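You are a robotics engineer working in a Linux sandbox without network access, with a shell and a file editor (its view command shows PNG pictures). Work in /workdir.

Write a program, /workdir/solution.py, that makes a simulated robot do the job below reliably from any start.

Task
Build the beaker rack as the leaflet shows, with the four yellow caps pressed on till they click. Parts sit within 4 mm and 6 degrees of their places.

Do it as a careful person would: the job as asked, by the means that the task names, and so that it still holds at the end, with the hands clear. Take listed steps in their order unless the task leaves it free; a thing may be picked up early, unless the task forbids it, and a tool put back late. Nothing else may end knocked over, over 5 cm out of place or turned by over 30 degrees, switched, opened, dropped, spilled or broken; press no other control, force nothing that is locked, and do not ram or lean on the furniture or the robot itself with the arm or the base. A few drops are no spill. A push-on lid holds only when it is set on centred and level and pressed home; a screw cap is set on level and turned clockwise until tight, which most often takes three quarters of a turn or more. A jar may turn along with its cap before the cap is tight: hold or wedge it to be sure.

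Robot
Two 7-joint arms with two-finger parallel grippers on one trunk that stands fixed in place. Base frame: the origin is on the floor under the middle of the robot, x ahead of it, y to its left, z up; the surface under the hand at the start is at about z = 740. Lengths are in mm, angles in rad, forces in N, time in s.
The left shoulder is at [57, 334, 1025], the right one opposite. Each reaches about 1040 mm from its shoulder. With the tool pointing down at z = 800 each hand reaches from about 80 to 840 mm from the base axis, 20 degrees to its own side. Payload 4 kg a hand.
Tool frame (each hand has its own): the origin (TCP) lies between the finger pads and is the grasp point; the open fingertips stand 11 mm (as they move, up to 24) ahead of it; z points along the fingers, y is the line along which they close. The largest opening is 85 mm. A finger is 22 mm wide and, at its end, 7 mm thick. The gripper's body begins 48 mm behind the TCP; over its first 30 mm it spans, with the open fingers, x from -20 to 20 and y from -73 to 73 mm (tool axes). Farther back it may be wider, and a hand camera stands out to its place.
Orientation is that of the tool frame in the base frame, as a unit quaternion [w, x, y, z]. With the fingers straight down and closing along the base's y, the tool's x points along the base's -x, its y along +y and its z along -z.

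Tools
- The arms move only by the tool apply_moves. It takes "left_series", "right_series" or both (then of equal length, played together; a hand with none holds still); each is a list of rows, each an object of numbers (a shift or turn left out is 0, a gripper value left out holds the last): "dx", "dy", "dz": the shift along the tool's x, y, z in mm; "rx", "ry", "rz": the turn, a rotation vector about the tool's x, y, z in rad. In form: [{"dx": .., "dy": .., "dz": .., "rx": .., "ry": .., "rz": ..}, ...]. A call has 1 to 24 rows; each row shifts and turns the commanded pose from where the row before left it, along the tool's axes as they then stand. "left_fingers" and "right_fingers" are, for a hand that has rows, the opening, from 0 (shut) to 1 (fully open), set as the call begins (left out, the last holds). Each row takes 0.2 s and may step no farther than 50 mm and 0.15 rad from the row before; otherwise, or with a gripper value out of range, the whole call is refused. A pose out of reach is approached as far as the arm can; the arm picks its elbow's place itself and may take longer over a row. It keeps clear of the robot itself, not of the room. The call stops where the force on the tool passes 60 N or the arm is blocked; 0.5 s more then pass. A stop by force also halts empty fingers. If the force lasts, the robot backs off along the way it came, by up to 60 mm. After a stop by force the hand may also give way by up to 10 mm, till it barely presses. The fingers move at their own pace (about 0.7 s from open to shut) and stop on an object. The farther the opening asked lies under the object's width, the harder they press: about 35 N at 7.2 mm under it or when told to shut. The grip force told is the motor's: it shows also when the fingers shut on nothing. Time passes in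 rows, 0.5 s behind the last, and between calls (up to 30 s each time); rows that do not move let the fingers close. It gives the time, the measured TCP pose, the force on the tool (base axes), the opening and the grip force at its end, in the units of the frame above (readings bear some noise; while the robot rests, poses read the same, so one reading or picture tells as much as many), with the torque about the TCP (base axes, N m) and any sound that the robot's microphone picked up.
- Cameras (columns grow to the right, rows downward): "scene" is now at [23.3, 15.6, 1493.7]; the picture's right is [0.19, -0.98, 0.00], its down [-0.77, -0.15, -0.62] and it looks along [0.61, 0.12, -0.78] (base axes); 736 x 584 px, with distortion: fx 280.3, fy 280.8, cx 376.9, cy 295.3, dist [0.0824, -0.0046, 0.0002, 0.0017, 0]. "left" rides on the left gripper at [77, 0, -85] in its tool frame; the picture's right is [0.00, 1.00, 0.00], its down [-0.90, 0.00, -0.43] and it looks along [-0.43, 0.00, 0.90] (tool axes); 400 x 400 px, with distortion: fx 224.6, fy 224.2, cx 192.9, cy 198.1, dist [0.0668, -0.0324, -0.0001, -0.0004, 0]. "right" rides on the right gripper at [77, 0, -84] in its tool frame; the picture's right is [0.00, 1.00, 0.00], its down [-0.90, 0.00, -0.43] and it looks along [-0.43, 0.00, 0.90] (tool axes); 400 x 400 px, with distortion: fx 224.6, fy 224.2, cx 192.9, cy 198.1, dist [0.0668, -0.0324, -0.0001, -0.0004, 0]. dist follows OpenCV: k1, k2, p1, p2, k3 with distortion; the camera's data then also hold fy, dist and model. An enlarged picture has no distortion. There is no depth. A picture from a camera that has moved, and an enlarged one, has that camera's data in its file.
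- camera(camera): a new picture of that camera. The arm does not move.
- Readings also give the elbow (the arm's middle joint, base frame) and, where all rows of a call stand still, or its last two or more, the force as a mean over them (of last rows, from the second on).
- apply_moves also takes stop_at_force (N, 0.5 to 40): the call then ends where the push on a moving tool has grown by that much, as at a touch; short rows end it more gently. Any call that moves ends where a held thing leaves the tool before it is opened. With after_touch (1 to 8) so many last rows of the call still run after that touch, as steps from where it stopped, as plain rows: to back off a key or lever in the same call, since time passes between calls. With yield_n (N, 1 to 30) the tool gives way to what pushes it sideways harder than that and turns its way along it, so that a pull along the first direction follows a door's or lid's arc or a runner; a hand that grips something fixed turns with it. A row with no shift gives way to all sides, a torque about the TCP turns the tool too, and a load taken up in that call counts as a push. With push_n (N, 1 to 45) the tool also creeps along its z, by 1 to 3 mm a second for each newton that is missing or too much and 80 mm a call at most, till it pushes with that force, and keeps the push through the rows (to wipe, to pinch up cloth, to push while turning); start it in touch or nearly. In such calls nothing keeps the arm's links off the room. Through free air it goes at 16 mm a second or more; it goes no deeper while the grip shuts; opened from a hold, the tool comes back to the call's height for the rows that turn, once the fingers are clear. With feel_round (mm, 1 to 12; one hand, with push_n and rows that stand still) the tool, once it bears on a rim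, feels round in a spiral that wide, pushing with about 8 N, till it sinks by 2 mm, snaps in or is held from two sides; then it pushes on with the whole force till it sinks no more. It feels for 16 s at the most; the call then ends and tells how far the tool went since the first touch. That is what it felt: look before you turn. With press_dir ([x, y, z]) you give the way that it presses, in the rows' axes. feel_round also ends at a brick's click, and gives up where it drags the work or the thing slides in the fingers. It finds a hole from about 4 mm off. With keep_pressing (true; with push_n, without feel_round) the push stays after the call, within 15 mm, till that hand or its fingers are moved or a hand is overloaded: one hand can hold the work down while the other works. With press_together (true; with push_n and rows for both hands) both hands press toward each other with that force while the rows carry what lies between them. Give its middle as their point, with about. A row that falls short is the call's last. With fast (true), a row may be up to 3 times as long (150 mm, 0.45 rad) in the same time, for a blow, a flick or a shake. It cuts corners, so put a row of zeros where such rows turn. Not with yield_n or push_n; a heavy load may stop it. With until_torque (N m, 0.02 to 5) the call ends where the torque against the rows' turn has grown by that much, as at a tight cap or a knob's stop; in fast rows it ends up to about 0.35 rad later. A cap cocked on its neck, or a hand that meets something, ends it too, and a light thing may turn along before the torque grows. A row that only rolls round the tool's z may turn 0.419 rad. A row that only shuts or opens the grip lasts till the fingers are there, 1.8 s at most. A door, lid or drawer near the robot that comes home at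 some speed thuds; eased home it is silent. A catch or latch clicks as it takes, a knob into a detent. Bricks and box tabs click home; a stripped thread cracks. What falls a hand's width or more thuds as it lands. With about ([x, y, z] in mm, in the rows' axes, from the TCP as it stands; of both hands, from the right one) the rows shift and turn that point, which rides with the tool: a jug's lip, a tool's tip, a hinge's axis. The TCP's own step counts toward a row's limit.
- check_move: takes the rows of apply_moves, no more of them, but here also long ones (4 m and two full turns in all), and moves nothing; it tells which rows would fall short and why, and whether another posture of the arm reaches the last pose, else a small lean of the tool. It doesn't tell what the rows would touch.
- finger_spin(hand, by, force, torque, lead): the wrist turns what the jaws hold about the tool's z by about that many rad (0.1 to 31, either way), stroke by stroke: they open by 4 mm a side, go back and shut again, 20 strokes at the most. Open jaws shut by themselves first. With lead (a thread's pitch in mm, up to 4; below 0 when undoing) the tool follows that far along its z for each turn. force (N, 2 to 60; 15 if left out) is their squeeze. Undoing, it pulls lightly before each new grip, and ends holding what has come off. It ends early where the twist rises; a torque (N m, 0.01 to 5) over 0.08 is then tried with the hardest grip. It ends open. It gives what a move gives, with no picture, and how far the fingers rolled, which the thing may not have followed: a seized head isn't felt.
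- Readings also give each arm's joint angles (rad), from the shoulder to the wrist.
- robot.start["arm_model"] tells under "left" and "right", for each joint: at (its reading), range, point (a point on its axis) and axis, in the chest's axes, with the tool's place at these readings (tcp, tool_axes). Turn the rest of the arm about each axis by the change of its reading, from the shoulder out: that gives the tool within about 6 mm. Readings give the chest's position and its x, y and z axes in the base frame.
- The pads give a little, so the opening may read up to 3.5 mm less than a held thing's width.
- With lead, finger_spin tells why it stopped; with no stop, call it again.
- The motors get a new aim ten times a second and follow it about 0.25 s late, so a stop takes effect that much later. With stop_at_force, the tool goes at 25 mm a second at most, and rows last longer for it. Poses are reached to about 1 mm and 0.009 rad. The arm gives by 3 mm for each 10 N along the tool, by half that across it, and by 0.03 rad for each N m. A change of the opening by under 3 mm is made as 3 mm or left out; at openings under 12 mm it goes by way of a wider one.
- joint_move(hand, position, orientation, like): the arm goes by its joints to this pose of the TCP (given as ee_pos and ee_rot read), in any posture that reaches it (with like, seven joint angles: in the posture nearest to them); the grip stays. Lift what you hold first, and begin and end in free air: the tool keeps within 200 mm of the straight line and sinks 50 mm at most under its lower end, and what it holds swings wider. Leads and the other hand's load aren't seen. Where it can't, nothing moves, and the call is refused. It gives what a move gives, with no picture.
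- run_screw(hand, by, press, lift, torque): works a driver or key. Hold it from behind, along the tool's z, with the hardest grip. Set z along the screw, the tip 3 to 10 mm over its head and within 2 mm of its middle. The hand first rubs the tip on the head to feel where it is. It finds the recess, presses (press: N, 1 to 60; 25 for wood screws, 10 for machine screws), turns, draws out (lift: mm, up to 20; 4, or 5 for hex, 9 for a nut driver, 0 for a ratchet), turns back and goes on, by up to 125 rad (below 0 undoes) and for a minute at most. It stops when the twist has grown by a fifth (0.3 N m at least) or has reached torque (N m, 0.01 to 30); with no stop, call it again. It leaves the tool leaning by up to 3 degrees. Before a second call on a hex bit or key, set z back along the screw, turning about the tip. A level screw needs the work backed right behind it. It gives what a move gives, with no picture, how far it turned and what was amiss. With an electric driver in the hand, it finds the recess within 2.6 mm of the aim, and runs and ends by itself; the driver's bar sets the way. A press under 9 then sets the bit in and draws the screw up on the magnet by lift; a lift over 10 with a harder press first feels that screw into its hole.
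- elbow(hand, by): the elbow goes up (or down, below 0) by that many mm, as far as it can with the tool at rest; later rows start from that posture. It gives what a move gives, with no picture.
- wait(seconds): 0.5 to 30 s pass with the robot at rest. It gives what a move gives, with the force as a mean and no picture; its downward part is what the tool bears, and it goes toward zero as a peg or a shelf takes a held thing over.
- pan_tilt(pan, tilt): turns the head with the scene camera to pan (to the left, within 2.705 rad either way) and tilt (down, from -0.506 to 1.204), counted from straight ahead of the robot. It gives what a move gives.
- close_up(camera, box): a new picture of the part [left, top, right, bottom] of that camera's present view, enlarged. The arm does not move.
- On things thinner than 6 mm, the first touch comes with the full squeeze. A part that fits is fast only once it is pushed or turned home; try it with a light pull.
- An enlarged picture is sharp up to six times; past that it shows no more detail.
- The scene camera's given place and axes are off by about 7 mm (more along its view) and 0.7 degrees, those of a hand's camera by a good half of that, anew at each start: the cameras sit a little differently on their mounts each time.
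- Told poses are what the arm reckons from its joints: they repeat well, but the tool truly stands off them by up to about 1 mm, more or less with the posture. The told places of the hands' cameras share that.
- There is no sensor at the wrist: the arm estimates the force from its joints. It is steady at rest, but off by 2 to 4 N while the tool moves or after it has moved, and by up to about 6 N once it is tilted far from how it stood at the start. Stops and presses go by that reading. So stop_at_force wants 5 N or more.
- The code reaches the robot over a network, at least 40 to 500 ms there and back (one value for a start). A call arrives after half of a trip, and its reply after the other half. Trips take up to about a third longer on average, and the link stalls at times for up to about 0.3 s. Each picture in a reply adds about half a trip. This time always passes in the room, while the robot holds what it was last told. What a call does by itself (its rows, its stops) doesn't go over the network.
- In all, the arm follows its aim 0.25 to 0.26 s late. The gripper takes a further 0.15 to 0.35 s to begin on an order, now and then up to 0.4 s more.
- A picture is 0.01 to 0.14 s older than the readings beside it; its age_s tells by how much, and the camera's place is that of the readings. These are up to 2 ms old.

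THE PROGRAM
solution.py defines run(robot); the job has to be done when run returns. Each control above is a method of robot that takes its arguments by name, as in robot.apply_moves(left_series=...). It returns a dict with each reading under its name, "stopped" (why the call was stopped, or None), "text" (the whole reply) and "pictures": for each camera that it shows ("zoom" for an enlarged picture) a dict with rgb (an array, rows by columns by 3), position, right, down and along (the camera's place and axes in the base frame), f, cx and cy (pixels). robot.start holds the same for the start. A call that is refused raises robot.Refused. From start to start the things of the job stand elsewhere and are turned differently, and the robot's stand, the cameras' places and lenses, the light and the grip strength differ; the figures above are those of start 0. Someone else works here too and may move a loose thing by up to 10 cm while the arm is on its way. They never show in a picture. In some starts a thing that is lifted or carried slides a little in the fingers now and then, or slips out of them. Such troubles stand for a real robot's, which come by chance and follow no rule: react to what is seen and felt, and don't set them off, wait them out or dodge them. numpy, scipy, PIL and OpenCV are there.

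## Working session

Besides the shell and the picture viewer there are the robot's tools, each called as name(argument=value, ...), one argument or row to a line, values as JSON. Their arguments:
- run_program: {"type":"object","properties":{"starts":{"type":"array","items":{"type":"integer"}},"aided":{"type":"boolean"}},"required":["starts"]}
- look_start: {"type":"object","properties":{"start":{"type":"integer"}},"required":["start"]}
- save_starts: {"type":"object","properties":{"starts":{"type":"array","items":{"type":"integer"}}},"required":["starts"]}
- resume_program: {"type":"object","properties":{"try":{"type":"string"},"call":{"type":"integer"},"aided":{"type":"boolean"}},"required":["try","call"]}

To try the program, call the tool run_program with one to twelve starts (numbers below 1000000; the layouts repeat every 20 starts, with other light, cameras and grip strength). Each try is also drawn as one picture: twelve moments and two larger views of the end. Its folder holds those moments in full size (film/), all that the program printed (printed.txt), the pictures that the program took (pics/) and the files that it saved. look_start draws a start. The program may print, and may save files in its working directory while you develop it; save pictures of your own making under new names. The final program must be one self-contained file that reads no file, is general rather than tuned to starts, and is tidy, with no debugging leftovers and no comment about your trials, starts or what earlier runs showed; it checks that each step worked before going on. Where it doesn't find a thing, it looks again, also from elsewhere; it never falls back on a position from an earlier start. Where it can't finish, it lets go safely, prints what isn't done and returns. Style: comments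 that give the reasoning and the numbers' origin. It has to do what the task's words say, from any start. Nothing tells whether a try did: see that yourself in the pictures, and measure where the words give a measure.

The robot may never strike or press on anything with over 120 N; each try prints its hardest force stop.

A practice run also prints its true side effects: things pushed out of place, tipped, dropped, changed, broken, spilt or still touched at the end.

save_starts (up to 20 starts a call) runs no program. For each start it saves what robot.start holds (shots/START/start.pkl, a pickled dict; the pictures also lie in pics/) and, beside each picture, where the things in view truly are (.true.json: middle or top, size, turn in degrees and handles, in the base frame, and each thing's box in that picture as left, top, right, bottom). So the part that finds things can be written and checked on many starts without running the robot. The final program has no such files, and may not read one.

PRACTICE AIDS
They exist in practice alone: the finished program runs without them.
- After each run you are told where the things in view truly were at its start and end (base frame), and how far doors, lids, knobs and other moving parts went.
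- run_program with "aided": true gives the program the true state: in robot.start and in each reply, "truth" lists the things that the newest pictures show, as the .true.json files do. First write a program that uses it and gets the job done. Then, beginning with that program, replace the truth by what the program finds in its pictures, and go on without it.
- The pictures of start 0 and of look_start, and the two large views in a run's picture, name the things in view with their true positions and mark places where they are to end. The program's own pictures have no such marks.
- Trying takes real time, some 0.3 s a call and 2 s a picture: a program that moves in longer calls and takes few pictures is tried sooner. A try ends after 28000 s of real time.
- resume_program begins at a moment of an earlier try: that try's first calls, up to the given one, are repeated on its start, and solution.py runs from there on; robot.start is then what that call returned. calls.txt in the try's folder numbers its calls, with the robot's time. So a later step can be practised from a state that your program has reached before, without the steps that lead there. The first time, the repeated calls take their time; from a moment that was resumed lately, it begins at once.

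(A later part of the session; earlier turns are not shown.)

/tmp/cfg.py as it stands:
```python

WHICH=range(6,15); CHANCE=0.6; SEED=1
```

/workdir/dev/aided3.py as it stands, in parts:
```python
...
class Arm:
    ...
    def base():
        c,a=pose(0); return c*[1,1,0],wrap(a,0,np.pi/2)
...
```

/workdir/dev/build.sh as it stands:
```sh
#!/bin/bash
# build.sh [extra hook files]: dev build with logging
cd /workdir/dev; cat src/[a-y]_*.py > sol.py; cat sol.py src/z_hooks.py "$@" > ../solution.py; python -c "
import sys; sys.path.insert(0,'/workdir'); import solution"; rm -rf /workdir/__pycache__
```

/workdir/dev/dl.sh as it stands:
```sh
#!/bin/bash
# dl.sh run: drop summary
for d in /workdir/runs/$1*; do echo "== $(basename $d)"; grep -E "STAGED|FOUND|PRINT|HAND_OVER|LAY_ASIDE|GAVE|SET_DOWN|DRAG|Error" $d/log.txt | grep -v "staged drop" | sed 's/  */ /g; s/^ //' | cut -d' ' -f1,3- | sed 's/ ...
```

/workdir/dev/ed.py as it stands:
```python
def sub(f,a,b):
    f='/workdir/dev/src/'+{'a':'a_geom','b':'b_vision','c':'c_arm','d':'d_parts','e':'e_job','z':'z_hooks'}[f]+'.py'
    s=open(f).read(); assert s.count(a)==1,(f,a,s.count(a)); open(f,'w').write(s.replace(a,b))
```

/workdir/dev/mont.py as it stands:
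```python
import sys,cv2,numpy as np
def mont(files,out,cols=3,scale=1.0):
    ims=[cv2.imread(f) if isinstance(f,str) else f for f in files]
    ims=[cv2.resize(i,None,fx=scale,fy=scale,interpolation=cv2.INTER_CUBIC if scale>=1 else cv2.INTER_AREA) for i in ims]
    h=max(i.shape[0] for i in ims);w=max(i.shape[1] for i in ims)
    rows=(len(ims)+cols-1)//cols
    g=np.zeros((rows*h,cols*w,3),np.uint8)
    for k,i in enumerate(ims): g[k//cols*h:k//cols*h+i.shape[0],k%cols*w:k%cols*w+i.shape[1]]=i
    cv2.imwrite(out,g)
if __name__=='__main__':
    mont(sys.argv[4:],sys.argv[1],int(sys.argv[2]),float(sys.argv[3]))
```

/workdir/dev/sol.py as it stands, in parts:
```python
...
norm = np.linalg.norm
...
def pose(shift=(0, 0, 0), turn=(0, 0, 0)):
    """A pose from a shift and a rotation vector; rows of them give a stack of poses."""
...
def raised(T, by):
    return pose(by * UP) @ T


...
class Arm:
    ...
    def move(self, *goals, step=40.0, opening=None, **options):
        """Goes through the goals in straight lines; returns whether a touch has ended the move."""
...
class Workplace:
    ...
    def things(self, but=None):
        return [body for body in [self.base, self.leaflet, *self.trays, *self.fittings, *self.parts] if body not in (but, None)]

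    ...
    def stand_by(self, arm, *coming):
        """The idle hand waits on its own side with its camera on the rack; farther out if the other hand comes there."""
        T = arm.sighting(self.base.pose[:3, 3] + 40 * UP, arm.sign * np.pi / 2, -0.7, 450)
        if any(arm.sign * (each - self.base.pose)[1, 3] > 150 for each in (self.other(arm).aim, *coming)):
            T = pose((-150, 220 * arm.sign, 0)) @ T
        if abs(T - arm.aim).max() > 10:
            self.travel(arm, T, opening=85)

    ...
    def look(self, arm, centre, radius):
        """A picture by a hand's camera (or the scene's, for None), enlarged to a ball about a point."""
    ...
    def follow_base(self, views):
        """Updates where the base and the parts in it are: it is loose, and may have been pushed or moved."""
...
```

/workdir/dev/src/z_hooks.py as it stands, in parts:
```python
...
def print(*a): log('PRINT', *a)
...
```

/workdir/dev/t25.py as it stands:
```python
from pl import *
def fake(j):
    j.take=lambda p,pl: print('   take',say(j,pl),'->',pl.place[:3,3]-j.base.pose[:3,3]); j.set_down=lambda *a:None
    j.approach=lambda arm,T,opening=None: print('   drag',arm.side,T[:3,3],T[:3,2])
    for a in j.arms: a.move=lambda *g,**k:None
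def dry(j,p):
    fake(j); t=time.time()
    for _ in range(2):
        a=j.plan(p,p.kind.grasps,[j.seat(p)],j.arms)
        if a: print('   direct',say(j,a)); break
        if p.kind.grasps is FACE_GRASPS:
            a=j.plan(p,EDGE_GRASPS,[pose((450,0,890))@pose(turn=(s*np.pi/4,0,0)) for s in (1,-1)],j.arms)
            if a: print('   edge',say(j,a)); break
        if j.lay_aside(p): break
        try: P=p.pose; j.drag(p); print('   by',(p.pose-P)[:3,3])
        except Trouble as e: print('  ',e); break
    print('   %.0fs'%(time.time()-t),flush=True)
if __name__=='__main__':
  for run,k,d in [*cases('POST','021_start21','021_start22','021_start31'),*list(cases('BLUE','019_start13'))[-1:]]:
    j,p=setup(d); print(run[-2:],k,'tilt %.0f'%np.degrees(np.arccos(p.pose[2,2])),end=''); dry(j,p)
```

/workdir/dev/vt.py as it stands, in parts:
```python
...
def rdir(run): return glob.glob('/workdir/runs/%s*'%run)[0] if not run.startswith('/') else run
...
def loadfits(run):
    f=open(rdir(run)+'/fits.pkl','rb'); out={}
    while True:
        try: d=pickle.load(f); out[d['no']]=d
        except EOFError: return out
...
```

```bash
cd /workdir/dev && cat > /tmp/p.py <<'EOF'
from ed import sub
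sub('e', '''            for length in (5, 10, 15, *range(20, 130, 10)):
''', '''            for length in range(5, 40, 5):      # after 35 mm a round part has rolled out from under the fingertips
''')
sub('e', '''                press = raised(arm.pose, -2)        # the arm gives by 2 mm under some 7 N
                arm.move(press, pose(shift) @ press, step=4, stop_at_force=20)
                arm.move(raised(arm.aim, 40))
''', '''                arm.move(*[arm.aim] * 4, pose(shift) @ arm.aim, step=2.5, push_n=10)
                arm.aim = arm.pose
                arm.move(raised(arm.aim, 40))
''')
sub('e', '''        others, last = self.things(but=part), part.pose[:3, 3]

''', '''        for arm in self.arms:
            self.stand_by(arm)
        self.follow_base([self.look(each, self.base.pose[:3, 3], 175) for each in (None, *self.arms)])
        others, last = self.things(but=part), part.pose[:3, 3]

''')
EOF
PYTHONPATH=. python /tmp/p.py && ./build.sh && timeout 550 python t25.py
```

```text
21 95 tilt 89   take 2.5 l w18 o24 z8 tilt 20/0 -> [-182.95   52.66    9.55]
   13s
21 120 tilt 54   direct 1.7 l w10 o24 z34 tilt 34/23
   1s
21 138 tilt 90   drag right [525.8  243.92 822.34] [ 0.48 -0.   -0.88]
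   by [-10.68  33.33   0.  ]
   take 2.2 l w18 o24 z-6 tilt 5/0 -> [-183.46   67.22    9.55]
   25s
21 163 tilt 58   direct 1.4 l w18 o34 z-8 tilt 14/45
   1s
22 123 tilt 48   direct 2.2 l w10 o24 z35 tilt 3/45
   5s
22 159 tilt 90   drag left [551.77 205.73 815.05] [-0.   -0.48 -0.88]
   by [-34.99  -0.64   0.  ]
   direct 4.1 r w10 o24 z24 tilt 30/60
   13s
31 100 tilt 90   direct 2.8 l w10 o24 z23 tilt 45/45
   1s
31 107 tilt 90   direct 2.2 l w18 o34 z6 tilt 46/45
   1s
31 171 tilt 91   direct 3.7 l w10 o24 z36 tilt 31/60
   1s
13 214 tilt 70   drag right [ 591.55 -185.66  821.12] [ 0.    0.48 -0.88]
   by [ -2.71 -19.82   0.  ]
   drag right [ 588.84 -193.84  824.1 ] [ 0. -0. -1.]
   by [  2.51 -19.84   0.  ]
   1s
```

run_program(
  starts=[20],
  aided=true,
)

```text
start 20: the program ran to its end; ended at 641 s after 313 calls; force stops 0; side effects: none; picture: runs/024_start20/film.png
truly, at the start (base frame, mm): rack base middle [462.0, 51.0, 760.0], turned -89.0 degrees; lower divider middle [434.0, -153.0, 772.0], turned 3.0 degrees; upper divider middle [438.0, -255.0, 772.0], turned 3.0 degrees; lower divider middle [435.0, -187.0, 772.0], turned 3.0 degrees; upper divider middle [440.0, -289.0, 772.0], turned 3.0 degrees; lower divider middle [437.0, -221.0, 772.0], turned 3.0 degrees; upper divider middle [442.0, -323.0, 772.0], turned 3.0 degrees; top frame middle [465.0, 348.0, 754.0], turned -93.0 degrees; corner post middle [503.0, 413.0, 792.0], turned -93.0 degrees; corner post middle [501.0, 369.0, 792.0], turned -93.0 degrees; corner post middle [499.0, 325.0, 792.0], turned -93.0 degrees; corner post middle [497.0, 281.0, 792.0], turned -93.0 degrees; post cap middle [433.0, 416.0, 752.0], turned 87.0 degrees; post cap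 middle [431.0, 372.0, 752.0], turned 87.0 degrees; post cap middle [429.0, 328.0, 752.0], turned 87.0 degrees; post cap middle [427.0, 284.0, 752.0], turned 87.0 degrees
truly, at the end (base frame, mm): rack base middle [463.0, 51.0, 760.0], turned -89.0 degrees; lower divider middle [519.0, 51.0, 773.0], turned 91.0 degrees; upper divider middle [461.0, 108.0, 773.0], turned 1.0 degrees; lower divider middle [462.0, 51.0, 773.0], turned 91.0 degrees; upper divider middle [462.0, 51.0, 773.0], turned 1.0 degrees; lower divider middle [405.0, 50.0, 773.0], turned 91.0 degrees; upper divider middle [464.0, -6.0, 773.0], turned 1.0 degrees; top frame middle [464.0, 50.0, 835.0], turned -89.0 degrees; corner post middle [572.0, -56.0, 808.0], turned -93.0 degrees; corner post middle [356.0, -58.0, 808.0], turned -108.0 degrees; corner post middle [570.0, 160.0, 808.0], turned -67.0 degrees; corner post middle [354.0, 158.0, 808.0], turned -153.0 degrees; post cap middle [572.0, -56.0, 854.0], turned 12.0 degrees; post cap middle [356.0, -58.0, 854.0], turned 43.0 degrees; post cap middle [570.0, 160.0, 854.0], turned 103.0 degrees; post cap middle [354.0, 158.0, 854.0], turned 73.0 degrees
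```

```bash
cd /workdir/dev && paste <(grep PLAN ../runs/020_start20/log.txt | cut -c19-120 | sed 's/array//g; s/pick.*yaw \(-*[0-9]*\).,.*\(place\)/\1/' | cut -c1-50) <(grep PLAN ../runs/024_start20/log.txt | cut -c19-120 | sed 's/array//g; s/pick.*yaw \(-*[0-9]*\).,.*\(place\)/\1/'| cut -c1-50); grep -E "PRINT|snap" ../runs/024_start20/log.txt | cut -c1-120; printf 'WHICH=range(6,15); CHANCE=0.45; SEED=2\n' > /tmp/cfg.py; ./build.sh /tmp/cfg.py drop.py
```

```text
('0.07', 'right', (4, 18), 'pick', ([ 431.5, -152.	('0.07', 'right', (4, 18), 'pick', ([ 431.4, -153.
('0.07', 'right', (4, 18), 'pick', ([ 433.1, -186.	('0.07', 'right', (4, 18), 'pick', ([ 433.1, -187.
('0.06', 'right', (4, 18), 'pick', ([ 434.8, -220.	('0.06', 'right', (4, 18), 'pick', ([ 434.8, -221.
('0.46', 'right', (4, 18), 'pick', ([ 466.1, -253.	('0.46', 'right', (4, 18), 'pick', ([ 466.1, -253.
('0.45', 'right', (4, 18), 'pick', ([ 467.8, -287.	('0.45', 'right', (4, 18), 'pick', ([ 467.8, -287.
('0.44', 'right', (4, 18), 'pick', ([ 469.4, -321.	('0.44', 'right', (4, 18), 'pick', ([ 469.5, -321.
('0.04', 'left', (18, 36), 'pick', ([500.3, 415.4,	('0.05', 'left', (18, 36), 'pick', ([501.3, 416.1,
('0.03', 'left', (18, 36), 'pick', ([498.3, 371.4,	('0.05', 'left', (18, 36), 'pick', ([499.3, 372.2,
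('0.03', 'left', (18, 36), 'pick', ([496.2, 327.5,	('0.04', 'left', (18, 36), 'pick', ([497.2, 328.2,
('0.04', 'left', (18, 36), 'pick', ([493.9, 282.8,	('0.04', 'left', (18, 36), 'pick', ([494.3, 282.9,
('0.19', 'left', (10, 30), 'pick', ([471.9, 464.2,	('0.19', 'left', (10, 30), 'pick', ([472.5, 464.4,
('0.36', 'left', (22, 40), 'pick', ([428.7, 414.8,	('0.35', 'left', (22, 40), 'pick', ([429.3, 414.9,
('0.36', 'left', (22, 40), 'pick', ([426.9, 375.6,	('0.38', 'left', (22, 40), 'pick', ([427.4, 375.8,
('0.38', 'left', (22, 40), 'pick', ([424.9, 331.6,	('0.37', 'left', (22, 40), 'pick', ([425.4, 331.8,
('0.37', 'left', (22, 40), 'pick', ([422.8, 287.7,	('0.40', 'left', (22, 40), 'pick', ([423.3, 287.8,
 477.6   588   call 234 left [574.0, -56.5, 886.2] F [-3.2, 0.5, 18.4] 0.0  {'heard': 'snap'}
 533.6   672   call 261 left [357.4, -59.0, 885.8] F [-1.8, 1.7, 24.8] 0.0  {'heard': 'snap'}
 586.1   746   call 288 left [571.7, 159.3, 886.1] F [-4.0, 1.0, 22.9] 0.0  {'heard': 'snap'}
 630.0   804   call 309 left [354.8, 157.8, 886.1] F [-0.5, -0.5, 1.8] 0.0 stopped in row 16 (left hand): the force on t
 640.8   815 PRINT The rack is built.
```

run_program(
  starts=[23,25],
  aided=true,
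)

```text
start 23: the program ran to its end; ended at 4366 s after 1532 calls; force stops 0; side effects: none; picture: runs/025_start23/film.png
truly, at the start (base frame, mm): rack base middle [574.0, 1.0, 760.0], turned -91.0 degrees; lower divider middle [575.0, -188.0, 772.0], turned -10.0 degrees; upper divider middle [558.0, -289.0, 772.0], turned -10.0 degrees; lower divider middle [569.0, -222.0, 772.0], turned -10.0 degrees; upper divider middle [552.0, -322.0, 772.0], turned -10.0 degrees; lower divider middle [564.0, -255.0, 772.0], turned -10.0 degrees; upper divider middle [546.0, -356.0, 772.0], turned -10.0 degrees; top frame middle [566.0, 294.0, 754.0], turned -94.0 degrees; corner post middle [605.0, 357.0, 792.0], turned -94.0 degrees; corner post middle [602.0, 313.0, 792.0], turned -94.0 degrees; corner post middle [599.0, 269.0, 792.0], turned -94.0 degrees; corner post middle [596.0, 226.0, 792.0], turned -94.0 degrees; post cap middle [536.0, 362.0, 752.0], turned 86.0 degrees; post cap middle [532.0, 318.0, 752.0], turned 86.0 degrees; post cap middle [529.0, 275.0, 752.0], turned 86.0 degrees; post cap middle [526.0, 231.0, 752.0], turned 86.0 degrees
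truly, at the end (base frame, mm): rack base middle [573.0, 2.0, 760.0], turned -91.0 degrees; lower divider middle [630.0, 2.0, 773.0], turned 89.0 degrees; upper divider middle [573.0, 59.0, 773.0], turned -1.0 degrees; lower divider middle [573.0, 2.0, 773.0], turned 89.0 degrees; upper divider middle [572.0, 3.0, 773.0], turned -1.0 degrees; lower divider middle [515.0, 3.0, 773.0], turned 89.0 degrees; upper divider middle [572.0, -54.0, 773.0], turned -1.0 degrees; top frame middle [571.0, 6.0, 845.0], turned -90.0 degrees; corner post middle [679.0, -105.0, 828.0], turned -90.0 degrees; corner post middle [463.0, -104.0, 809.0], turned -102.0 degrees; corner post middle [681.0, 111.0, 809.0], turned -79.0 degrees; corner post middle [464.0, 113.0, 809.0], turned -102.0 degrees; post cap middle [675.0, 36.0, 756.0], turned 57.0 degrees; post cap middle [463.0, -102.0, 862.0], turned 64.0 degrees; post cap middle [561.0, 336.0, 752.0], turned -43.0 degrees; post cap middle [562.0, 210.0, 752.0], turned -12.0 degrees

start 25: the program ran to its end; ended at 2643 s after 1002 calls; force stops 0; side effects: none; picture: runs/025_start25/film.png
truly, at the start (base frame, mm): rack base middle [564.0, -108.0, 760.0], turned 1.0 degrees; lower divider middle [590.0, -309.0, 772.0], turned -10.0 degrees; upper divider middle [573.0, -410.0, 772.0], turned -10.0 degrees; lower divider middle [584.0, -343.0, 772.0], turned -10.0 degrees; upper divider middle [567.0, -443.0, 772.0], turned -10.0 degrees; lower divider middle [578.0, -376.0, 772.0], turned -10.0 degrees; upper divider middle [561.0, -477.0, 772.0], turned -10.0 degrees; top frame middle [560.0, 200.0, 754.0], turned -90.0 degrees; corner post middle [595.0, 266.0, 792.0], turned -90.0 degrees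; corner post middle [595.0, 222.0, 792.0], turned -90.0 degrees; corner post middle [595.0, 178.0, 792.0], turned -90.0 degrees; corner post middle [595.0, 134.0, 792.0], turned -90.0 degrees; post cap middle [525.0, 266.0, 752.0], turned 90.0 degrees; post cap middle [525.0, 222.0, 752.0], turned 90.0 degrees; post cap middle [525.0, 178.0, 752.0], turned 90.0 degrees; post cap middle [525.0, 134.0, 752.0], turned 90.0 degrees
truly, at the end (base frame, mm): rack base middle [565.0, -113.0, 760.0], turned 3.0 degrees; lower divider middle [621.0, -111.0, 773.0], turned 92.0 degrees; upper divider middle [563.0, -57.0, 773.0], turned 3.0 degrees; lower divider middle [564.0, -113.0, 773.0], turned 92.0 degrees; upper divider middle [565.0, -113.0, 773.0], turned 2.0 degrees; lower divider middle [508.0, -116.0, 773.0], turned 92.0 degrees; upper divider middle [566.0, -170.0, 773.0], turned 3.0 degrees; top frame middle [564.0, -114.0, 835.0], turned -88.0 degrees; corner post middle [678.0, -217.0, 808.0], turned -89.0 degrees; corner post middle [461.0, -226.0, 808.0], turned -99.0 degrees; corner post middle [668.0, -1.0, 808.0], turned -99.0 degrees; corner post middle [452.0, -10.0, 808.0], turned 54.0 degrees; post cap middle [678.0, -217.0, 854.0], turned 55.0 degrees; post cap middle [461.0, -226.0, 854.0], turned 79.0 degrees; post cap middle [668.0, -1.0, 854.0], turned 91.0 degrees; post cap middle [548.0, 181.0, 752.0], turned -132.0 degrees
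```

```bash
cd /workdir/dev; ./dl.sh 025 90
```

```text
== 025_start23
263.9 STAGED DROP 6 7 25 [617. 272.9 916.8]
328.9 FOUND 640.8 197.2 762.5 ERR [-0.2 0.2 -0.5] tilt 72.9/73
469.7 STAGED DROP 10 5 16 [576.3 378.7 905.1]
535.2 FOUND 563.3 262.1 755.5 ERR [-0.7 0.1 -0.5] tilt 1.5/1
585.7 PRINT cap: it is not where it was
647.0 FOUND 531.2 335.7 753.3 ERR [ 0.2 -0.3 1.3] tilt 2.0/0
699.3 PRINT cap: it does not go in
705.4 SET_DOWN None None call 346
774.3 FOUND 540.0 362.4 752.5 ERR [-0. -0.6 0.5] tilt 0.3/0
801.5 STAGED DROP 11 15 23 [624.2 60.7 904.4]
865.9 FOUND 674.6 35.9 755.1 ERR [-0.4 -1.1 -0.9] tilt 85.9/86
865.9 LAY_ASIDE cap 11 call 410
865.9 DRAG cap 11 call 410
865.9 PRINT cap: there is no way to take it
956.1 FOUND 674.8 36.0 755.0 ERR [-0.2 -1. -1. ] tilt 85.9/86
956.1 LAY_ASIDE cap 11 call 433
956.1 DRAG cap 11 call 433
956.1 PRINT cap: there is no way to take it
1006.2 PRINT cap: something is in the way of the fingers
1066.0 FOUND 531.9 311.4 752.8 ERR [-0.1 -0.6 0.8] tilt 0.4/0
1088.5 STAGED DROP 12 8 21 [511. 204.4 904.5]
1150.6 FOUND 511.0 179.0 752.5 ERR [-0. -0. 0.5] tilt 0.4/0
1184.0 PRINT cap: it does not sit
1247.2 FOUND 463.8 -101.7 862.5 ERR [-0.2 0.3 -0.5] tilt 4.7/4
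1275.3 PRINT cap: it does not sit
1338.1 FOUND 462.2 -102.6 861.9 ERR [-0.8 0.4 1.9] tilt 3.8/4
1366.2 PRINT cap: it does not sit
1398.4 STAGED DROP 13 4 14 [526.1 274.7 904.4]
1459.3 FOUND 530.8 290.4 750.4 ERR [-0.2 -0.6 -1.6] tilt 179.0/180
1459.3 LAY_ASIDE cap 13 call 637
1459.3 DRAG cap 13 call 637
1550.7 FOUND 532.8 292.8 751.3 ERR [-0.2 -0.2 -0.7] tilt 178.3/180
1550.7 LAY_ASIDE cap 13 call 665
1550.7 DRAG cap 13 call 665
1641.1 FOUND 535.7 297.3 751.3 ERR [-0.3 -0.7 -0.7] tilt 178.6/180
1641.1 LAY_ASIDE cap 13 call 693
1641.1 DRAG cap 13 call 693
1733.0 FOUND 535.8 297.4 751.0 ERR [-0.2 -0.6 -1. ] tilt 178.0/180
1733.0 LAY_ASIDE cap 13 call 721
1733.0 DRAG cap 13 call 721
1772.8 PRINT cap: it does not come to lie well
1831.2 FOUND 538.1 301.0 751.5 ERR [ 0.1 0. -0.5] tilt 178.8/180
1831.2 LAY_ASIDE cap 13 call 753
1831.2 DRAG cap 13 call 753
1919.3 FOUND 538.0 301.0 750.9 ERR [ 0. -0. -1.1] tilt 178.9/180
1919.3 LAY_ASIDE cap 13 call 781
1919.3 DRAG cap 13 call 781
2008.6 FOUND 541.0 307.8 750.7 ERR [-0. -0.2 -1.3] tilt 178.4/180
2008.6 LAY_ASIDE cap 13 call 809
2008.6 DRAG cap 13 call 809
2101.5 FOUND 544.6 311.1 751.6 ERR [-0.4 0.1 -0.4] tilt 178.3/180
2101.5 LAY_ASIDE cap 13 call 837
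2101.5 DRAG cap 13 call 837
2144.6 PRINT cap: it does not come to lie well
2204.0 FOUND 547.3 314.1 751.2 ERR [ 0.3 0.1 -0.8] tilt 178.6/180
2204.0 LAY_ASIDE cap 13 call 869
2204.0 DRAG cap 13 call 869
2297.0 FOUND 547.2 314.1 751.1 ERR [ 0.2 -0.9 -0.9] tilt 177.9/180
2297.0 LAY_ASIDE cap 13 call 897
2297.0 DRAG cap 13 call 897
2387.7 FOUND 549.2 315.6 750.8 ERR [ 0.2 -0.4 -1.2] tilt 178.0/180
2387.7 LAY_ASIDE cap 13 call 925
2387.7 DRAG cap 13 call 925
2477.2 FOUND 549.5 316.0 751.0 ERR [-0.5 -0. -1. ] tilt 178.0/180
2477.2 LAY_ASIDE cap 13 call 953
2477.2 DRAG cap 13 call 953
2518.4 PRINT cap: it does not come to lie well
2578.2 FOUND 550.8 317.6 751.1 ERR [-0.2 -0.4 -0.9] tilt 178.9/180
2578.2 LAY_ASIDE cap 13 call 985
2578.2 DRAG cap 13 call 985
2671.5 FOUND 554.3 323.5 751.2 ERR [ 0.3 -0.5 -0.8] tilt 178.8/180
2671.5 LAY_ASIDE cap 13 call 1013
2671.5 DRAG cap 13 call 1013
2763.9 FOUND 556.9 329.9 751.0 ERR [-0.1 -0.1 -1. ] tilt 178.3/180
2763.9 LAY_ASIDE cap 13 call 1041
2763.9 DRAG cap 13 call 1041
2855.3 FOUND 557.2 330.6 751.0 ERR [ 0.2 -0.4 -1. ] tilt 178.5/180
2855.3 LAY_ASIDE cap 13 call 1069
2855.3 DRAG cap 13 call 1069
2897.3 PRINT cap: it does not come to lie well
2928.8 STAGED DROP 14 2 11 [521.6 233.2 847.7]
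2991.3 FOUND 544.7 200.3 750.9 ERR [-0.3 -0.7 -1.1] tilt 176.1/180
2991.3 LAY_ASIDE cap 14 call 1115
2991.3 DRAG cap 14 call 1115
3077.5 FOUND 550.3 202.7 751.4 ERR [ 0.3 -0.3 -0.6] tilt 178.8/180
3077.5 LAY_ASIDE cap 14 call 1141
3077.5 DRAG cap 14 call 1141
3162.9 FOUND 551.2 203.2 751.1 ERR [ 0.2 -0.8 -0.9] tilt 178.5/180
3162.9 LAY_ASIDE cap 14 call 1167
3162.9 DRAG cap 14 call 1167
3247.6 FOUND 552.3 204.1 751.2 ERR [ 0.3 0.1 -0.8] tilt 178.0/180
3247.6 LAY_ASIDE cap 14 call 1193
3247.6 DRAG cap 14 call 1193
3284.5 PRINT cap: it does not come to lie well
3346.6 FOUND 553.6 204.7 751.2 ERR [-0.4 -0.3 -0.8] tilt 178.4/180
3346.6 LAY_ASIDE cap 14 call 1224
3346.6 DRAG cap 14 call 1224
3433.9 FOUND 553.9 205.0 751.6 ERR [-0.1 0. -0.4] tilt 178.7/180
3433.9 LAY_ASIDE cap 14 call 1250
3433.9 DRAG cap 14 call 1250
3521.1 FOUND 554.2 205.3 750.8 ERR [ 0.2 -0.7 -1.2] tilt 178.4/180
3521.1 LAY_ASIDE cap 14 call 1276
3521.1 DRAG cap 14 call 1276
3606.7 FOUND 554.6 205.5 751.2 ERR [-0.4 -0.5 -0.8] tilt 178.4/180
3606.7 LAY_ASIDE cap 14 call 1302
3606.7 DRAG cap 14 call 1302
3641.7 PRINT cap: it does not come to lie well
3704.1 FOUND 555.5 206.3 751.7 ERR [-0.5 -0.7 -0.3] tilt 178.4/180
3704.1 LAY_ASIDE cap 14 call 1333
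3704.1 DRAG cap 14 call 1333
3792.1 FOUND 555.6 206.4 751.4 ERR [-0.4 -0.6 -0.6] tilt 178.3/180
3792.1 LAY_ASIDE cap 14 call 1359
3792.1 DRAG cap 14 call 1359
3878.4 FOUND 555.6 206.4 751.3 ERR [-0.4 -0.6 -0.7] tilt 178.5/180
3878.4 LAY_ASIDE cap 14 call 1385
3878.4 DRAG cap 14 call 1385
3963.8 FOUND 556.3 207.0 751.4 ERR [ 0.3 -0. -0.6] tilt 178.2/180
3963.8 LAY_ASIDE cap 14 call 1411
3963.8 DRAG cap 14 call 1411
4000.4 PRINT cap: it does not come to lie well
4061.7 FOUND 557.4 207.6 751.7 ERR [-0.6 -0.4 -0.3] tilt 179.0/180
4061.7 LAY_ASIDE cap 14 call 1442
4061.7 DRAG cap 14 call 1442
4147.5 FOUND 559.3 208.5 751.5 ERR [ 0.3 -0.5 -0.5] tilt 178.6/180
4147.5 LAY_ASIDE cap 14 call 1468
4147.5 DRAG cap 14 call 1468
4233.6 FOUND 559.1 208.5 751.2 ERR [ 0.1 -0.5 -0.8] tilt 177.7/180
4233.6 LAY_ASIDE cap 14 call 1494
4233.6 DRAG cap 14 call 1494
4316.9 FOUND 560.5 209.5 750.7 ERR [-0.5 -0.5 -1.3] tilt 178.1/180
4316.9 LAY_ASIDE cap 14 call 1520
4316.9 DRAG cap 14 call 1520
4352.0 PRINT cap: it does not come to lie well
4366.0 PRINT Not done: cap, cap, cap, cap
== 025_start25
322.0 STAGED DROP 9 5 12 [531.4 75.7 857.6]
387.0 FOUND 479.1 21.3 749.4 ERR [-0.9 -0.7 0.4] tilt 91.6/90
387.0 LAY_ASIDE post 9 call 212
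387.0 DRAG post 9 call 212
474.5 FOUND 478.5 19.4 748.4 ERR [-0.5 -0.6 -0.6] tilt 90.4/90
474.5 LAY_ASIDE post 9 call 238
474.5 DRAG post 9 call 238
498.9 PRINT post: out of reach
605.8 FOUND 478.2 19.6 749.8 ERR [-0.8 -0.4 0.8] tilt 90.5/90
605.8 LAY_ASIDE post 9 call 282
605.8 DRAG post 9 call 282
690.5 FOUND 459.7 17.2 750.0 ERR [-1.3 -0.8 1. ] tilt 89.7/90
747.7 STAGED DROP 10 3 18 [562. 314.2 877.1]
820.3 FOUND 562.6 202.2 752.8 ERR [-0.4 0.2 -1.2] tilt 0.3/0
990.7 STAGED DROP 13 8 14 [591.3 90.2 904.4]
1050.4 FOUND 604.7 74.4 753.1 ERR [-0.3 -0.6 1.1] tilt 0.9/0
1066.8 PRINT cap: the fingers missed it
1127.2 FOUND 674.3 101.5 753.3 ERR [-0.7 -0.5 1.3] tilt 0.9/0
1179.9 STAGED DROP 14 4 12 [520.1 136. 904.3]
1239.5 FOUND 525.9 155.3 751.5 ERR [-0.1 -0.7 -0.5] tilt 179.2/180
1239.5 LAY_ASIDE cap 14 call 557
1239.5 DRAG cap 14 call 557
1327.9 FOUND 529.5 157.9 751.2 ERR [-0.5 -1.1 -0.8] tilt 179.5/180
1327.9 LAY_ASIDE cap 14 call 585
1327.9 DRAG cap 14 call 585
1417.4 FOUND 531.2 159.5 750.9 ERR [ 0.2 -0.5 -1.1] tilt 179.5/180
1417.4 LAY_ASIDE cap 14 call 613
1417.4 DRAG cap 14 call 613
1504.8 FOUND 533.3 161.4 751.9 ERR [-0.7 -0.6 -0.1] tilt 179.2/180
1504.8 LAY_ASIDE cap 14 call 641
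1504.8 DRAG cap 14 call 641
1545.8 PRINT cap: it does not come to lie well
1603.9 FOUND 535.0 162.2 750.9 ERR [-0. -0.8 -1.1] tilt 179.3/180
1603.9 LAY_ASIDE cap 14 call 673
1603.9 DRAG cap 14 call 673
1692.4 FOUND 537.3 163.8 750.8 ERR [ 0.3 -0.2 -1.2] tilt 178.8/180
1692.4 LAY_ASIDE cap 14 call 701
1692.4 DRAG cap 14 call 701
1777.0 FOUND 538.1 164.7 751.0 ERR [ 0.1 -0.3 -1. ] tilt 179.4/180
1777.0 LAY_ASIDE cap 14 call 729
1777.0 DRAG cap 14 call 729
1859.8 FOUND 540.3 166.5 751.0 ERR [-0.7 -0.5 -1. ] tilt 179.7/180
1859.8 LAY_ASIDE cap 14 call 757
1859.8 DRAG cap 14 call 757
1901.6 PRINT cap: it does not come to lie well
1959.7 FOUND 542.3 168.7 751.1 ERR [ 0.3 -0.3 -0.9] tilt 179.0/180
1959.7 LAY_ASIDE cap 14 call 789
1959.7 DRAG cap 14 call 789
2049.4 FOUND 543.5 170.8 751.6 ERR [-0.5 -0.2 -0.4] tilt 179.3/180
2049.4 LAY_ASIDE cap 14 call 817
2049.4 DRAG cap 14 call 817
2138.4 FOUND 544.5 172.2 750.9 ERR [-0.5 -0.8 -1.1] tilt 179.6/180
2138.4 LAY_ASIDE cap 14 call 845
2138.4 DRAG cap 14 call 845
2227.0 FOUND 544.3 172.2 751.2 ERR [-0.7 -0.8 -0.8] tilt 179.6/180
2227.0 LAY_ASIDE cap 14 call 873
2227.0 DRAG cap 14 call 873
2268.6 PRINT cap: it does not come to lie well
2326.7 FOUND 546.8 175.1 750.6 ERR [-0.2 -0.9 -1.4] tilt 179.4/180
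2326.7 LAY_ASIDE cap 14 call 905
2326.7 DRAG cap 14 call 905
2411.1 FOUND 546.6 177.9 751.9 ERR [-0.4 -1.1 -0.1] tilt 179.5/180
2411.1 LAY_ASIDE cap 14 call 933
2411.1 DRAG cap 14 call 933
2499.9 FOUND 547.0 178.5 751.4 ERR [ 0. -0.5 -0.6] tilt 179.8/180
2499.9 LAY_ASIDE cap 14 call 961
2499.9 DRAG cap 14 call 961
2590.6 FOUND 547.9 180.0 750.8 ERR [-0.1 0. -1.2] tilt 179.8/180
2590.6 LAY_ASIDE cap 14 call 989
2590.6 DRAG cap 14 call 989
2630.0 PRINT cap: it does not come to lie well
2642.7 PRINT Not done: cap
```

```bash
cd /workdir/dev && awk '$1>255 && $1<720' ../runs/025_start23/log.txt | grep -vE "fit BASE|seek" | sed 's/  */ /g; s/array//g; s/stopped in row/SR/; s/: the force on.*//' | cut -d' ' -f2,4- | cut -c1-175 | head -70
```

```text
256.1 call 129 left [602.8, 360.3, 799.8] F [-0.4, -2.3, -1.5] 36.5 
258.9 INSERT post 6 call 131
263.9 call 133 left [639.8, 127.0, 916.3] F [-1.5, -1.5, 0.2] 26.2 {'heard': 'thud'}
263.9 STAGED DROP 6 7 25 [617. 272.9 916.8]
263.9 PRINT post: staged drop
263.9 CLEAR_HANDS None None call 133
275.7 FIND post 6 call 138
303.6 #94 fit POST [146, 148, 150] q 0.55 640.8 196.7 762.9 | 67.1 28.9 -11.0 ERR [-0.2 -0.3 -0.1] yaw -0.0 tilt 72.9/73 0.2s
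303.6 #95 fit POST [146, 148, 150] q 0.45 637.3 207.6 759.5 | -108.0 16.0 34.5 ERR [-3.7 10.6 -3.5] yaw -0.0 tilt 106.6/73 0.3s
328.9 #97 fit POST [152, 154, 156, 159] q 0.48 640.8 197.2 762.5 | 72.9 7.9 18.9 ERR [-0.2 0.2 -0.5] yaw -0.0 tilt 72.9/73 0.4s
328.9 #98 fit POST [152, 154, 156, 159] q 0.29 640.0 199.4 761.7 | -100.2 -29.5 0.9 ERR [-1. 2.4 -1.3] yaw 0.0 tilt 104.4/73 0.4s
328.9 FOUND 640.8 197.2 762.5 | 72.9 7.9 18.9 ERR [-0.2 0.2 -0.5] yaw -0.0 tilt 72.9/73
328.9 PLAN ('1.88', 'left', (18, 34), 'pick', ([633.3, 204.4, 774.2]), 'yaw -62', ([ 9., 53., -84.]), 'place yaw -71', ([ 23., -67., -71.])) 2.4s
328.9 TAKE post 6 call 159
344.9 #99 fit POST [162] q 0.69 640.0 194.9 762.5 | 72.9 7.8 18.8 ERR [-1. -2.1 -0.5] yaw -0.0 tilt 72.9/73 0.1s
349.7 call 164 left [632.4, 201.7, 774.6] F [-3.2, 0.5, 0.4] 34.6 
352.4 INSERT post 6 call 166
356.8 #104 fit POST [168, 169, 170] q 0.56 681.6 -108.6 848.7 | -0.1 0.1 3.8 ERR [ 0.6 -0.6 2.7] yaw 0.0 tilt 0.1/0 0.2s
363.4 call 172 left [674.7, -93.1, 806.2] F [-2.0, -2.3, 1.4] 17.9 SR 10 (left hand)
364.9 #109 fit POST [174, 175, 176] q 0.75 677.8 -107.7 846.1 | 0.4 -0.2 4.0 ERR [-0.2 -0.7 1.1] yaw 0.0 tilt 0.4/0 0.2s
371.5 call 178 left [674.5, -93.4, 806.0] F [-3.8, 0.4, 4.7] 17.9 
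374.9 CHECK post 6 call 180
374.9 #114 fit POST [181, 182, 183] q 0.79 678.6 -108.1 808.9 | -0.2 0.1 6.6 ERR [-0.4 -0.1 0.9] yaw 0.0 tilt 0.2/0 0.3s
374.9 PLAN ('0.04', 'left', (18, 36), 'pick', ([601.2, 315.9, 800. ]), 'yaw -49', ([ 16., -19., -97.]), 'place yaw -64', ([ 11., -22., -97.])) 0.1s
374.9 TAKE post 7 call 183
380.4 #115 fit POST [185] q 0.63 601.7 311.9 792.0 | -0.2 -0.0 -4.5 ERR [-0.3 -1.1 0. ] yaw -0.0 tilt 0.2/0 0.1s
384.6 call 187 left [599.2, 313.8, 799.5] F [-1.6, -0.9, -1.1] 34.6 
387.3 INSERT post 7 call 189
392.7 #120 fit POST [191, 192, 193] q 0.71 460.5 -103.0 850.8 | 0.3 -0.2 -19.4 ERR [-1.5 0. 0.8] yaw -0.0 tilt 0.4/0 0.3s
399.9 call 195 left [460.9, -102.9, 815.5] F [-1.5, -0.8, -0.8] 17.9 SR 11 (left hand)
403.1 CHECK post 7 call 197
403.1 #125 fit POST [198, 199, 200] q 0.79 461.6 -104.6 808.9 | -0.1 -0.1 -19.9 ERR [-1.4 0.4 0.9] yaw -0.0 tilt 0.1/0 0.2s
403.1 PLAN ('0.04', 'left', (18, 36), 'pick', ([597.8, 272.1, 800.1]), 'yaw -49', ([ 16., -19., -97.]), 'place yaw -34', ([ 20., -14., -97.])) 0.1s
403.1 TAKE post 8 call 200
408.6 #126 fit POST [202] q 0.63 598.2 268.2 792.2 | -0.2 -0.0 -4.5 ERR [-0.8 -0.8 0.2] yaw -0.0 tilt 0.2/0 0.1s
412.6 call 204 left [595.9, 270.0, 800.7] F [-1.3, -1.0, -0.8] 36.5 
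415.4 INSERT post 8 call 206
419.2 #131 fit POST [208, 209, 210] q 0.63 681.6 108.0 849.0 | 0.7 -0.3 10.4 ERR [-0.4 -0. 0. ] yaw 0.0 tilt 0.8/1 0.2s
425.6 call 212 left [679.0, 110.0, 816.2] F [-2.8, 0.8, 4.4] 17.9 
429.1 CHECK post 8 call 214
429.1 #136 fit POST [215, 216, 217] q 0.72 681.5 107.8 808.7 | -0.0 -0.1 8.1 ERR [-0.5 -0.2 0.7] yaw -0.0 tilt 0.1/0 0.2s
429.1 PLAN ('0.01', 'left', (18, 36), 'pick', ([593.5, 226.9, 800.3]), 'yaw -19', ([ 23., -9., -97.]), 'place yaw -34', ([ 20., -14., -97.])) 0.1s
429.1 TAKE post 9 call 217
433.6 #137 fit POST [219] q 0.71 595.1 224.6 792.3 | -0.2 -0.0 -4.5 ERR [ 0.1 -0.4 0.3] yaw -0.0 tilt 0.2/0 0.1s
437.4 call 221 left [592.1, 225.6, 799.9] F [-1.7, -0.2, -0.7] 36.5 
440.1 INSERT post 9 call 223
442.9 #142 fit POST [225, 226, 227] q 0.69 466.2 111.4 849.2 | 0.3 -0.1 -19.4 ERR [-0.8 0.4 0.2] yaw -0.0 tilt 0.3/1 0.2s
449.8 call 229 left [462.5, 112.3, 816.3] F [-1.2, -0.1, -0.4] 17.6 SR 11 (left hand)
453.1 CHECK post 9 call 231
453.1 #147 fit POST [232, 233, 234] q 0.75 464.9 110.8 808.8 | -0.1 -0.0 -23.2 ERR [-0.1 -0.2 0.8] yaw -0.0 tilt 0.1/0 0.3s
453.1 PLAN ('0.18', 'left', (10, 30), 'pick', ([577.3, 408.8, 770.8]), 'yaw -4', ([ -10., 0., -100.]), 'place yaw -1', ([ -10., 0., -100.])) 0.6s
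453.1 TAKE top frame 10 call 234
459.2 #148 fit FRAME [236] q 0.74 566.3 293.1 753.8 | -0.1 0.0 -4.4 ERR [ 1.3 -0.9 -0.2] yaw -0.4 tilt 0.1/0 0.1s
463.2 call 238 left [576.4, 407.4, 770.8] F [-2.3, -0.5, -1.0] 30.4 
466.0 INSERT top frame 10 call 240
469.7 STAGED DROP 10 5 16 [576.3 378.7 905.1]
469.7 PRINT top frame: staged drop
469.7 CLEAR_HANDS None None call 242
481.5 FIND top frame 10 call 247
508.8 #151 fit FRAME [255, 257, 259] q 0.70 564.1 262.3 755.1 | -1.1 -0.8 -95.2 ERR [ 0.1 0.3 -0.9] yaw -0.2 tilt 1.3/1 0.3s
508.8 #152 fit FRAME [255, 257, 259] q 0.70 564.1 262.3 755.1 | 120.7 -132.1 1.1 ERR [ 0.1 0.3 -0.9] yaw -0.2 tilt 178.7/1 0.3s
535.2 #154 fit FRAME [261, 263, 265, 268] q 0.67 563.3 262.1 755.5 | -1.4 0.3 -5.1 ERR [-0.7 0.1 -0.5] yaw -0.1 tilt 1.5/1 0.4s
535.2 #155 fit FRAME [261, 263, 265, 268] q 0.66 563.3 262.1 755.5 | 178.4 -8.0 -0.4 ERR [-0.7 0.1 -0.5] yaw -0.1 tilt 178.5/1 0.5s
535.2 FOUND 563.3 262.1 755.5 | -1.4 0.3 -5.1 ERR [-0.7 0.1 -0.5] yaw -0.1 tilt 1.5/1
535.2 PLAN ('0.09', 'left', (10, 30), 'pick', ([448.7, 271. , 773.5]), 'yaw -95', ([ 0., 7., -100.]), 'place yaw -91', ([ 0., 10., -100.])) 0.3s
535.2 TAKE top frame 10 call 268
552.1 #156 fit FRAME [271] q 0.78 562.6 259.7 756.0 | -1.3 0.3 -5.1 ERR [-1.4 -2.3 -0. ] yaw -0.1 tilt 1.3/1 0.1s
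556.1 call 273 left [447.9, 268.9, 773.4] F [-0.4, -0.2, 0.2] 30.4 
559.0 INSERT top frame 10 call 275
563.0 #161 fit FRAME [277, 278, 279] q 0.66 572.3 4.1 887.4 | 0.1 -0.0 -1.0 ERR [0.3 0.1 0.4] yaw -0.0 tilt 0.1/0 0.4s
```

```bash
cd /workdir/dev && awk '$1>562 && $1<720' ../runs/025_start23/log.txt | grep -vE "fit BASE|seek|PLAN" | sed 's/  */ /g; s/array//g; s/stopped in row/SR/; s/: the force on.*//' | cut -d' ' -f2,4- | cut -c1-150 | head -24; cat > /tmp/tr.py <<'EOF'
from vt import *
run=sys.argv[1]
for n in map(int,sys.argv[3:]):
    p=pickle.load(open('%s/v%03d.pkl'%(rdir(run),n),'rb'))
    print(n,[(x['centre'],x['tilt']) for x in p['truth'] if x['name'] in sys.argv[2]])
EOF
PYTHONPATH=. python /tmp/tr.py 025_start23 "corner post,top frame" 279 284 285 286 290
```

```text
563.0 #161 fit FRAME [277, 278, 279] q 0.66 572.3 4.1 887.4 | 0.1 -0.0 -1.0 ERR [0.3 0.1 0.4] yaw -0.0 tilt 0.1/0 0.4s
570.7 call 281 left [456.6, -0.6, 852.3] F [-1.2, 0.3, 0.2] 9.9 SR 15 (left hand)
573.7 CHECK top frame 10 call 283
573.7 #166 fit FRAME [284, 285, 286] q 0.66 573.4 0.7 835.3 | -0.0 0.0 -1.1 ERR [ 0.4 -0.3 0.3] yaw -0.1 tilt 0.1/0 0.4s
573.7 TAKE cap 11 call 286
585.7 #167 fit CAP [288] q 0.04 538.2 360.9 751.9 | -0.2 -0.0 -4.5 ERR [ 7.2 24.9 -0.1] yaw 0.0 tilt 0.2/0 0.1s
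585.7 PRINT cap: it is not where it was
585.7 CLEAR_HANDS None None call 288
598.5 FIND cap 11 call 293
623.9 #170 fit CAP [301, 303, 305] q 0.66 531.1 335.1 753.4 | 0.3 -0.9 136.1 ERR [ 0.1 -0.9 1.4] yaw -0.0 tilt 0.7/0 0.2s
623.9 #171 fit CAP [301, 303, 305] q 0.52 531.2 335.1 751.3 | -73.7 -157.2 -13.1 ERR [ 0.2 -0.9 -0.7] yaw -0.0 tilt 169.5/0 0.2s
647.0 #173 fit CAP [307, 309, 311, 314] q 0.54 531.2 335.7 753.3 | 0.2 -2.4 116.0 ERR [ 0.2 -0.3 1.3] yaw 0.0 tilt 2.0/0 0.2s
647.0 #174 fit CAP [307, 309, 311, 314] q 0.43 531.3 335.5 749.1 | 94.1 152.6 0.5 ERR [ 0.3 -0.5 -2.9] yaw 0.0 tilt 179.2/0 0.2s
647.0 FOUND 531.2 335.7 753.3 | 0.2 -2.4 116.0 ERR [ 0.2 -0.3 1.3] yaw 0.0 tilt 2.0/0
647.0 TAKE cap 11 call 314
661.6 #175 fit CAP [317] q 0.83 531.0 334.7 753.2 | 0.2 -2.4 116.0 ERR [ 0. -1.3 1.2] yaw 0.0 tilt 2.0/0 0.0s
665.6 call 319 left [529.4, 341.0, 771.7] F [-1.7, -0.6, -0.9] 40.3 
668.1 INSERT cap 11 call 321
673.9 #180 fit CAP [323, 324, 325] q 0.43 679.7 -108.6 888.3 | 9.2 -6.1 145.6 ERR [ 0.7 -2.6 3.3] yaw 0.0 tilt 8.3/2 0.2s
678.4 #185 fit CAP [327, 328, 329] q 0.52 675.7 -105.4 883.9 | 3.6 -1.7 146.4 ERR [-1.3 0.6 0.9] yaw 0.0 tilt 3.0/10 0.2s
684.3 call 331 left [672.4, -101.0, 874.0] F [-2.5, 0.8, 0.4] 21.8 SR 7 (left hand)
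685.7 #190 fit CAP [333, 334, 335] q 0.51 676.2 -107.5 886.0 | 0.8 -1.3 146.0 ERR [-1.8 0.5 0. ] yaw 0.0 tilt 1.1/12 0.1s
691.2 call 337 left [674.4, -103.1, 892.1] F [-3.1, -0.6, 2.3] 21.8 SR 6 (left hand)
692.3 #195 fit CAP [339, 340, 341] q 0.52 677.9 -107.3 883.8 | 0.9 0.2 146.1 ERR [-1.1 -0.3 -0.2] yaw 0.0 tilt 0.7/8 0.1sTraceback (most recent call last):
  File "/tmp/tr.py", line 1, in <module>
    from vt import *
  File "/workdir/dev/vt.py", line 3, in <module>
    import numpy as np,cv2
ModuleNotFoundError: No module named 'cv2'
```

```bash
cd /workdir/dev && cat > /tmp/tr.py <<'EOF'
from vt import *
import re
rows=[]
for run in sorted(glob.glob('/workdir/runs/0[12]*')):
    if int(run.split('/')[-1][:3]) not in (17,18,20,21,22,24,25): continue
    try: F=loadfits(run)
    except Exception: continue
    for k,d in F.items():
        if d['shape']=='CAP' and d.get('where')=='insert' and d['truth']:
            T=d['res'][0]; c=min((x for x in d['truth'] if x['name']=='post cap'),key=lambda x:norm(T[:3,3]-x['centre']))
            g=d['args'][1]
            rows.append((run.split('/')[-1],k,d['res'][1],np.degrees(np.arccos(T[2,2])),c['tilt'],np.degrees(np.arccos(min(1,g[2,2]))),*(T[:3,3]-c['centre']),*(g[:3,3]-c['centre'])))
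a=np.array([r[2:] for r in rows]); print(len(a)); print('q, est tilt, true tilt, prior tilt, err xyz, prior err xyz'); print(np.percentile(a,[0,5,25,50,75,95,100],axis=0).round(2))
for r in rows:
    if r[3]>3 or r[4]>2 or r[2]<0.5: print(r[0],r[1],np.array(r[2:]).round(1))
EOF
python - < /tmp/tr.py
```

```text
112
q, est tilt, true tilt, prior tilt, err xyz, prior err xyz
[[  0.43   0.04   0.     0.03  -2.66  -2.59  -1.13  -2.86  -3.15  -2.76]
 [  0.48   0.13   0.     0.1   -1.76  -1.3    0.07  -2.21  -1.54  -2.07]
 [  0.57   0.37   0.     0.19  -0.97  -0.45   0.58  -1.27  -0.41  -1.05]
 [  0.62   0.58   1.     0.3   -0.34   0.14   0.91  -0.37   0.16  -0.39]
 [  0.68   0.97   1.     0.41   0.18   0.67   1.28   0.38   0.55   0.47]
 [  0.77   3.16 175.9    0.68   0.93   1.16   2.26   1.1    1.3    2.62]
 [  0.82   8.26 179.     0.77   2.11   1.44   3.31   1.88   2.25   4.51]]
017_start14 171 [  0.4   4.2 168.    0.1  -0.2   1.    2.2  -0.5   0.8   2.9]
017_start14 176 [  0.6   4.7 171.    0.3  -0.4  -0.1   2.3  -0.7  -0.2   2.1]
017_start14 181 [  0.7   2.4 175.    0.7  -0.2   0.1   2.1  -0.1   0.3   2.7]
017_start18 203 [  0.8   1.3 178.    0.1  -0.4  -0.8   2.7   0.5   0.5  -1.8]
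017_start18 208 [  0.8   0.9 179.    0.2  -0.3  -1.    1.8  -0.3  -1.5   2.8]
017_start18 213 [  0.8   0.5 179.    0.1  -0.3  -0.    2.4  -0.2   0.6   1.9]
017_start18 218 [  0.7   0.4 179.    0.2  -0.6  -0.3   2.2  -0.6  -0.4   2.2]
017_start18 233 [  0.6   3.1 175.    0.3   0.1   0.7   2.    0.9   1.6   0.6]
017_start18 238 [  0.6   1.4 178.    0.4  -0.4   0.4   2.9  -2.4   0.1   4.5]
017_start18 243 [  0.6   1.1 177.    0.7  -0.1   0.7   2.5   1.1   0.9   1.5]
017_start9 174 [ 0.8  2.2  3.   0.2  0.  -0.3  0.7 -1.1 -0.4  0.3]
020_start20 167 [ 0.5  0.6  1.   0.4  0.7  1.   1.1  0.7 -0.6  0.8]
020_start31 172 [ 0.5  6.6  7.   0.3 -1.3 -0.5  1.1 -1.5 -2.  -2.6]
020_start31 177 [ 0.4  0.6  1.   0.1 -1.4 -0.9  0.5 -1.7  0.1 -0.7]
021_start21 409 [ 0.6  5.2  6.   0.1 -1.5  0.8  0.7 -1.4  2.3 -0.4]
021_start22 254 [ 0.5  0.9  0.   0.1  2.1  0.7 -1.1  1.9  0.5 -1.4]
022_start31 188 [ 0.7  3.2  3.   0.1 -0.7 -1.1  0.9 -2.7  0.2  2.9]
024_start20 167 [ 0.5  0.6  0.   0.2  1.2  1.3  1.2  0.7  0.6 -0.9]
024_start20 172 [0.5 0.5 1.  0.5 0.7 1.4 1.3 1.1 2.  2.6]
025_start23 180 [ 0.4  8.3  2.   0.3  0.7 -2.6  3.3  1.8 -3.1 -0.4]
025_start23 185 [ 0.5  3.  10.   0.3 -1.3  0.6  0.9 -1.1  0.5  3.3]
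025_start23 190 [ 0.5  1.1 12.   0.5 -1.8  0.5  0.  -1.6  0.4  0.9]
025_start23 195 [ 0.5  0.7  8.   0.4 -1.1 -0.3 -0.2 -1.5  0.2 -0.6]
025_start23 239 [ 0.5  0.3  0.   0.1 -1.6 -0.2  1.  -2.3  0.4 -0.4]
025_start23 275 [ 0.7  1.   6.   0.3 -0.4 -0.1  0.4 -0.2  0.1  0.8]
```

```bash
cd /workdir/dev && cat fm.py; python fm.py 300 025_start23:180:0 025_start23:180:1 025_start23:180:2 025_start23:190:0 025_start23:190:1 025_start23:190:2
```

```text
"""fm.py run fitno... : last 4-view fits drawn (one or two views each)"""
from vt import *
ims=[]
for spec in sys.argv[2:]:
    run,k,*w=spec.split(':'); d=loadfits(run)[int(k)]; sh,vs,ot=fitctx(run,d)
    for i in (w[0] if w else '1'):
        im=draw(vs[int(i)],[(sh,d['res'][0],RED)],ot,k=1); h=int(sys.argv[1]); im=cv2.resize(im,(h*im.shape[1]//im.shape[0],h),interpolation=cv2.INTER_AREA)
        cv2.putText(im,'%s#%s q%.2f'%(run[-2:],k,d['res'][1]),(2,12),0,0.45,(0,255,255),1); ims.append(im)
rows=[];r=[]
for im in ims:
    if sum(x.shape[1] for x in r)+im.shape[1]>1300: rows.append(r); r=[]
    r.append(im)
rows.append(r); W=max(sum(x.shape[1] for x in r) for r in rows)
cv2.imwrite('/tmp/a.png',np.vstack([np.pad(np.hstack(r),((0,0),(0,W-sum(x.shape[1] for x in r)),(0,0))) for r in rows]))
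```

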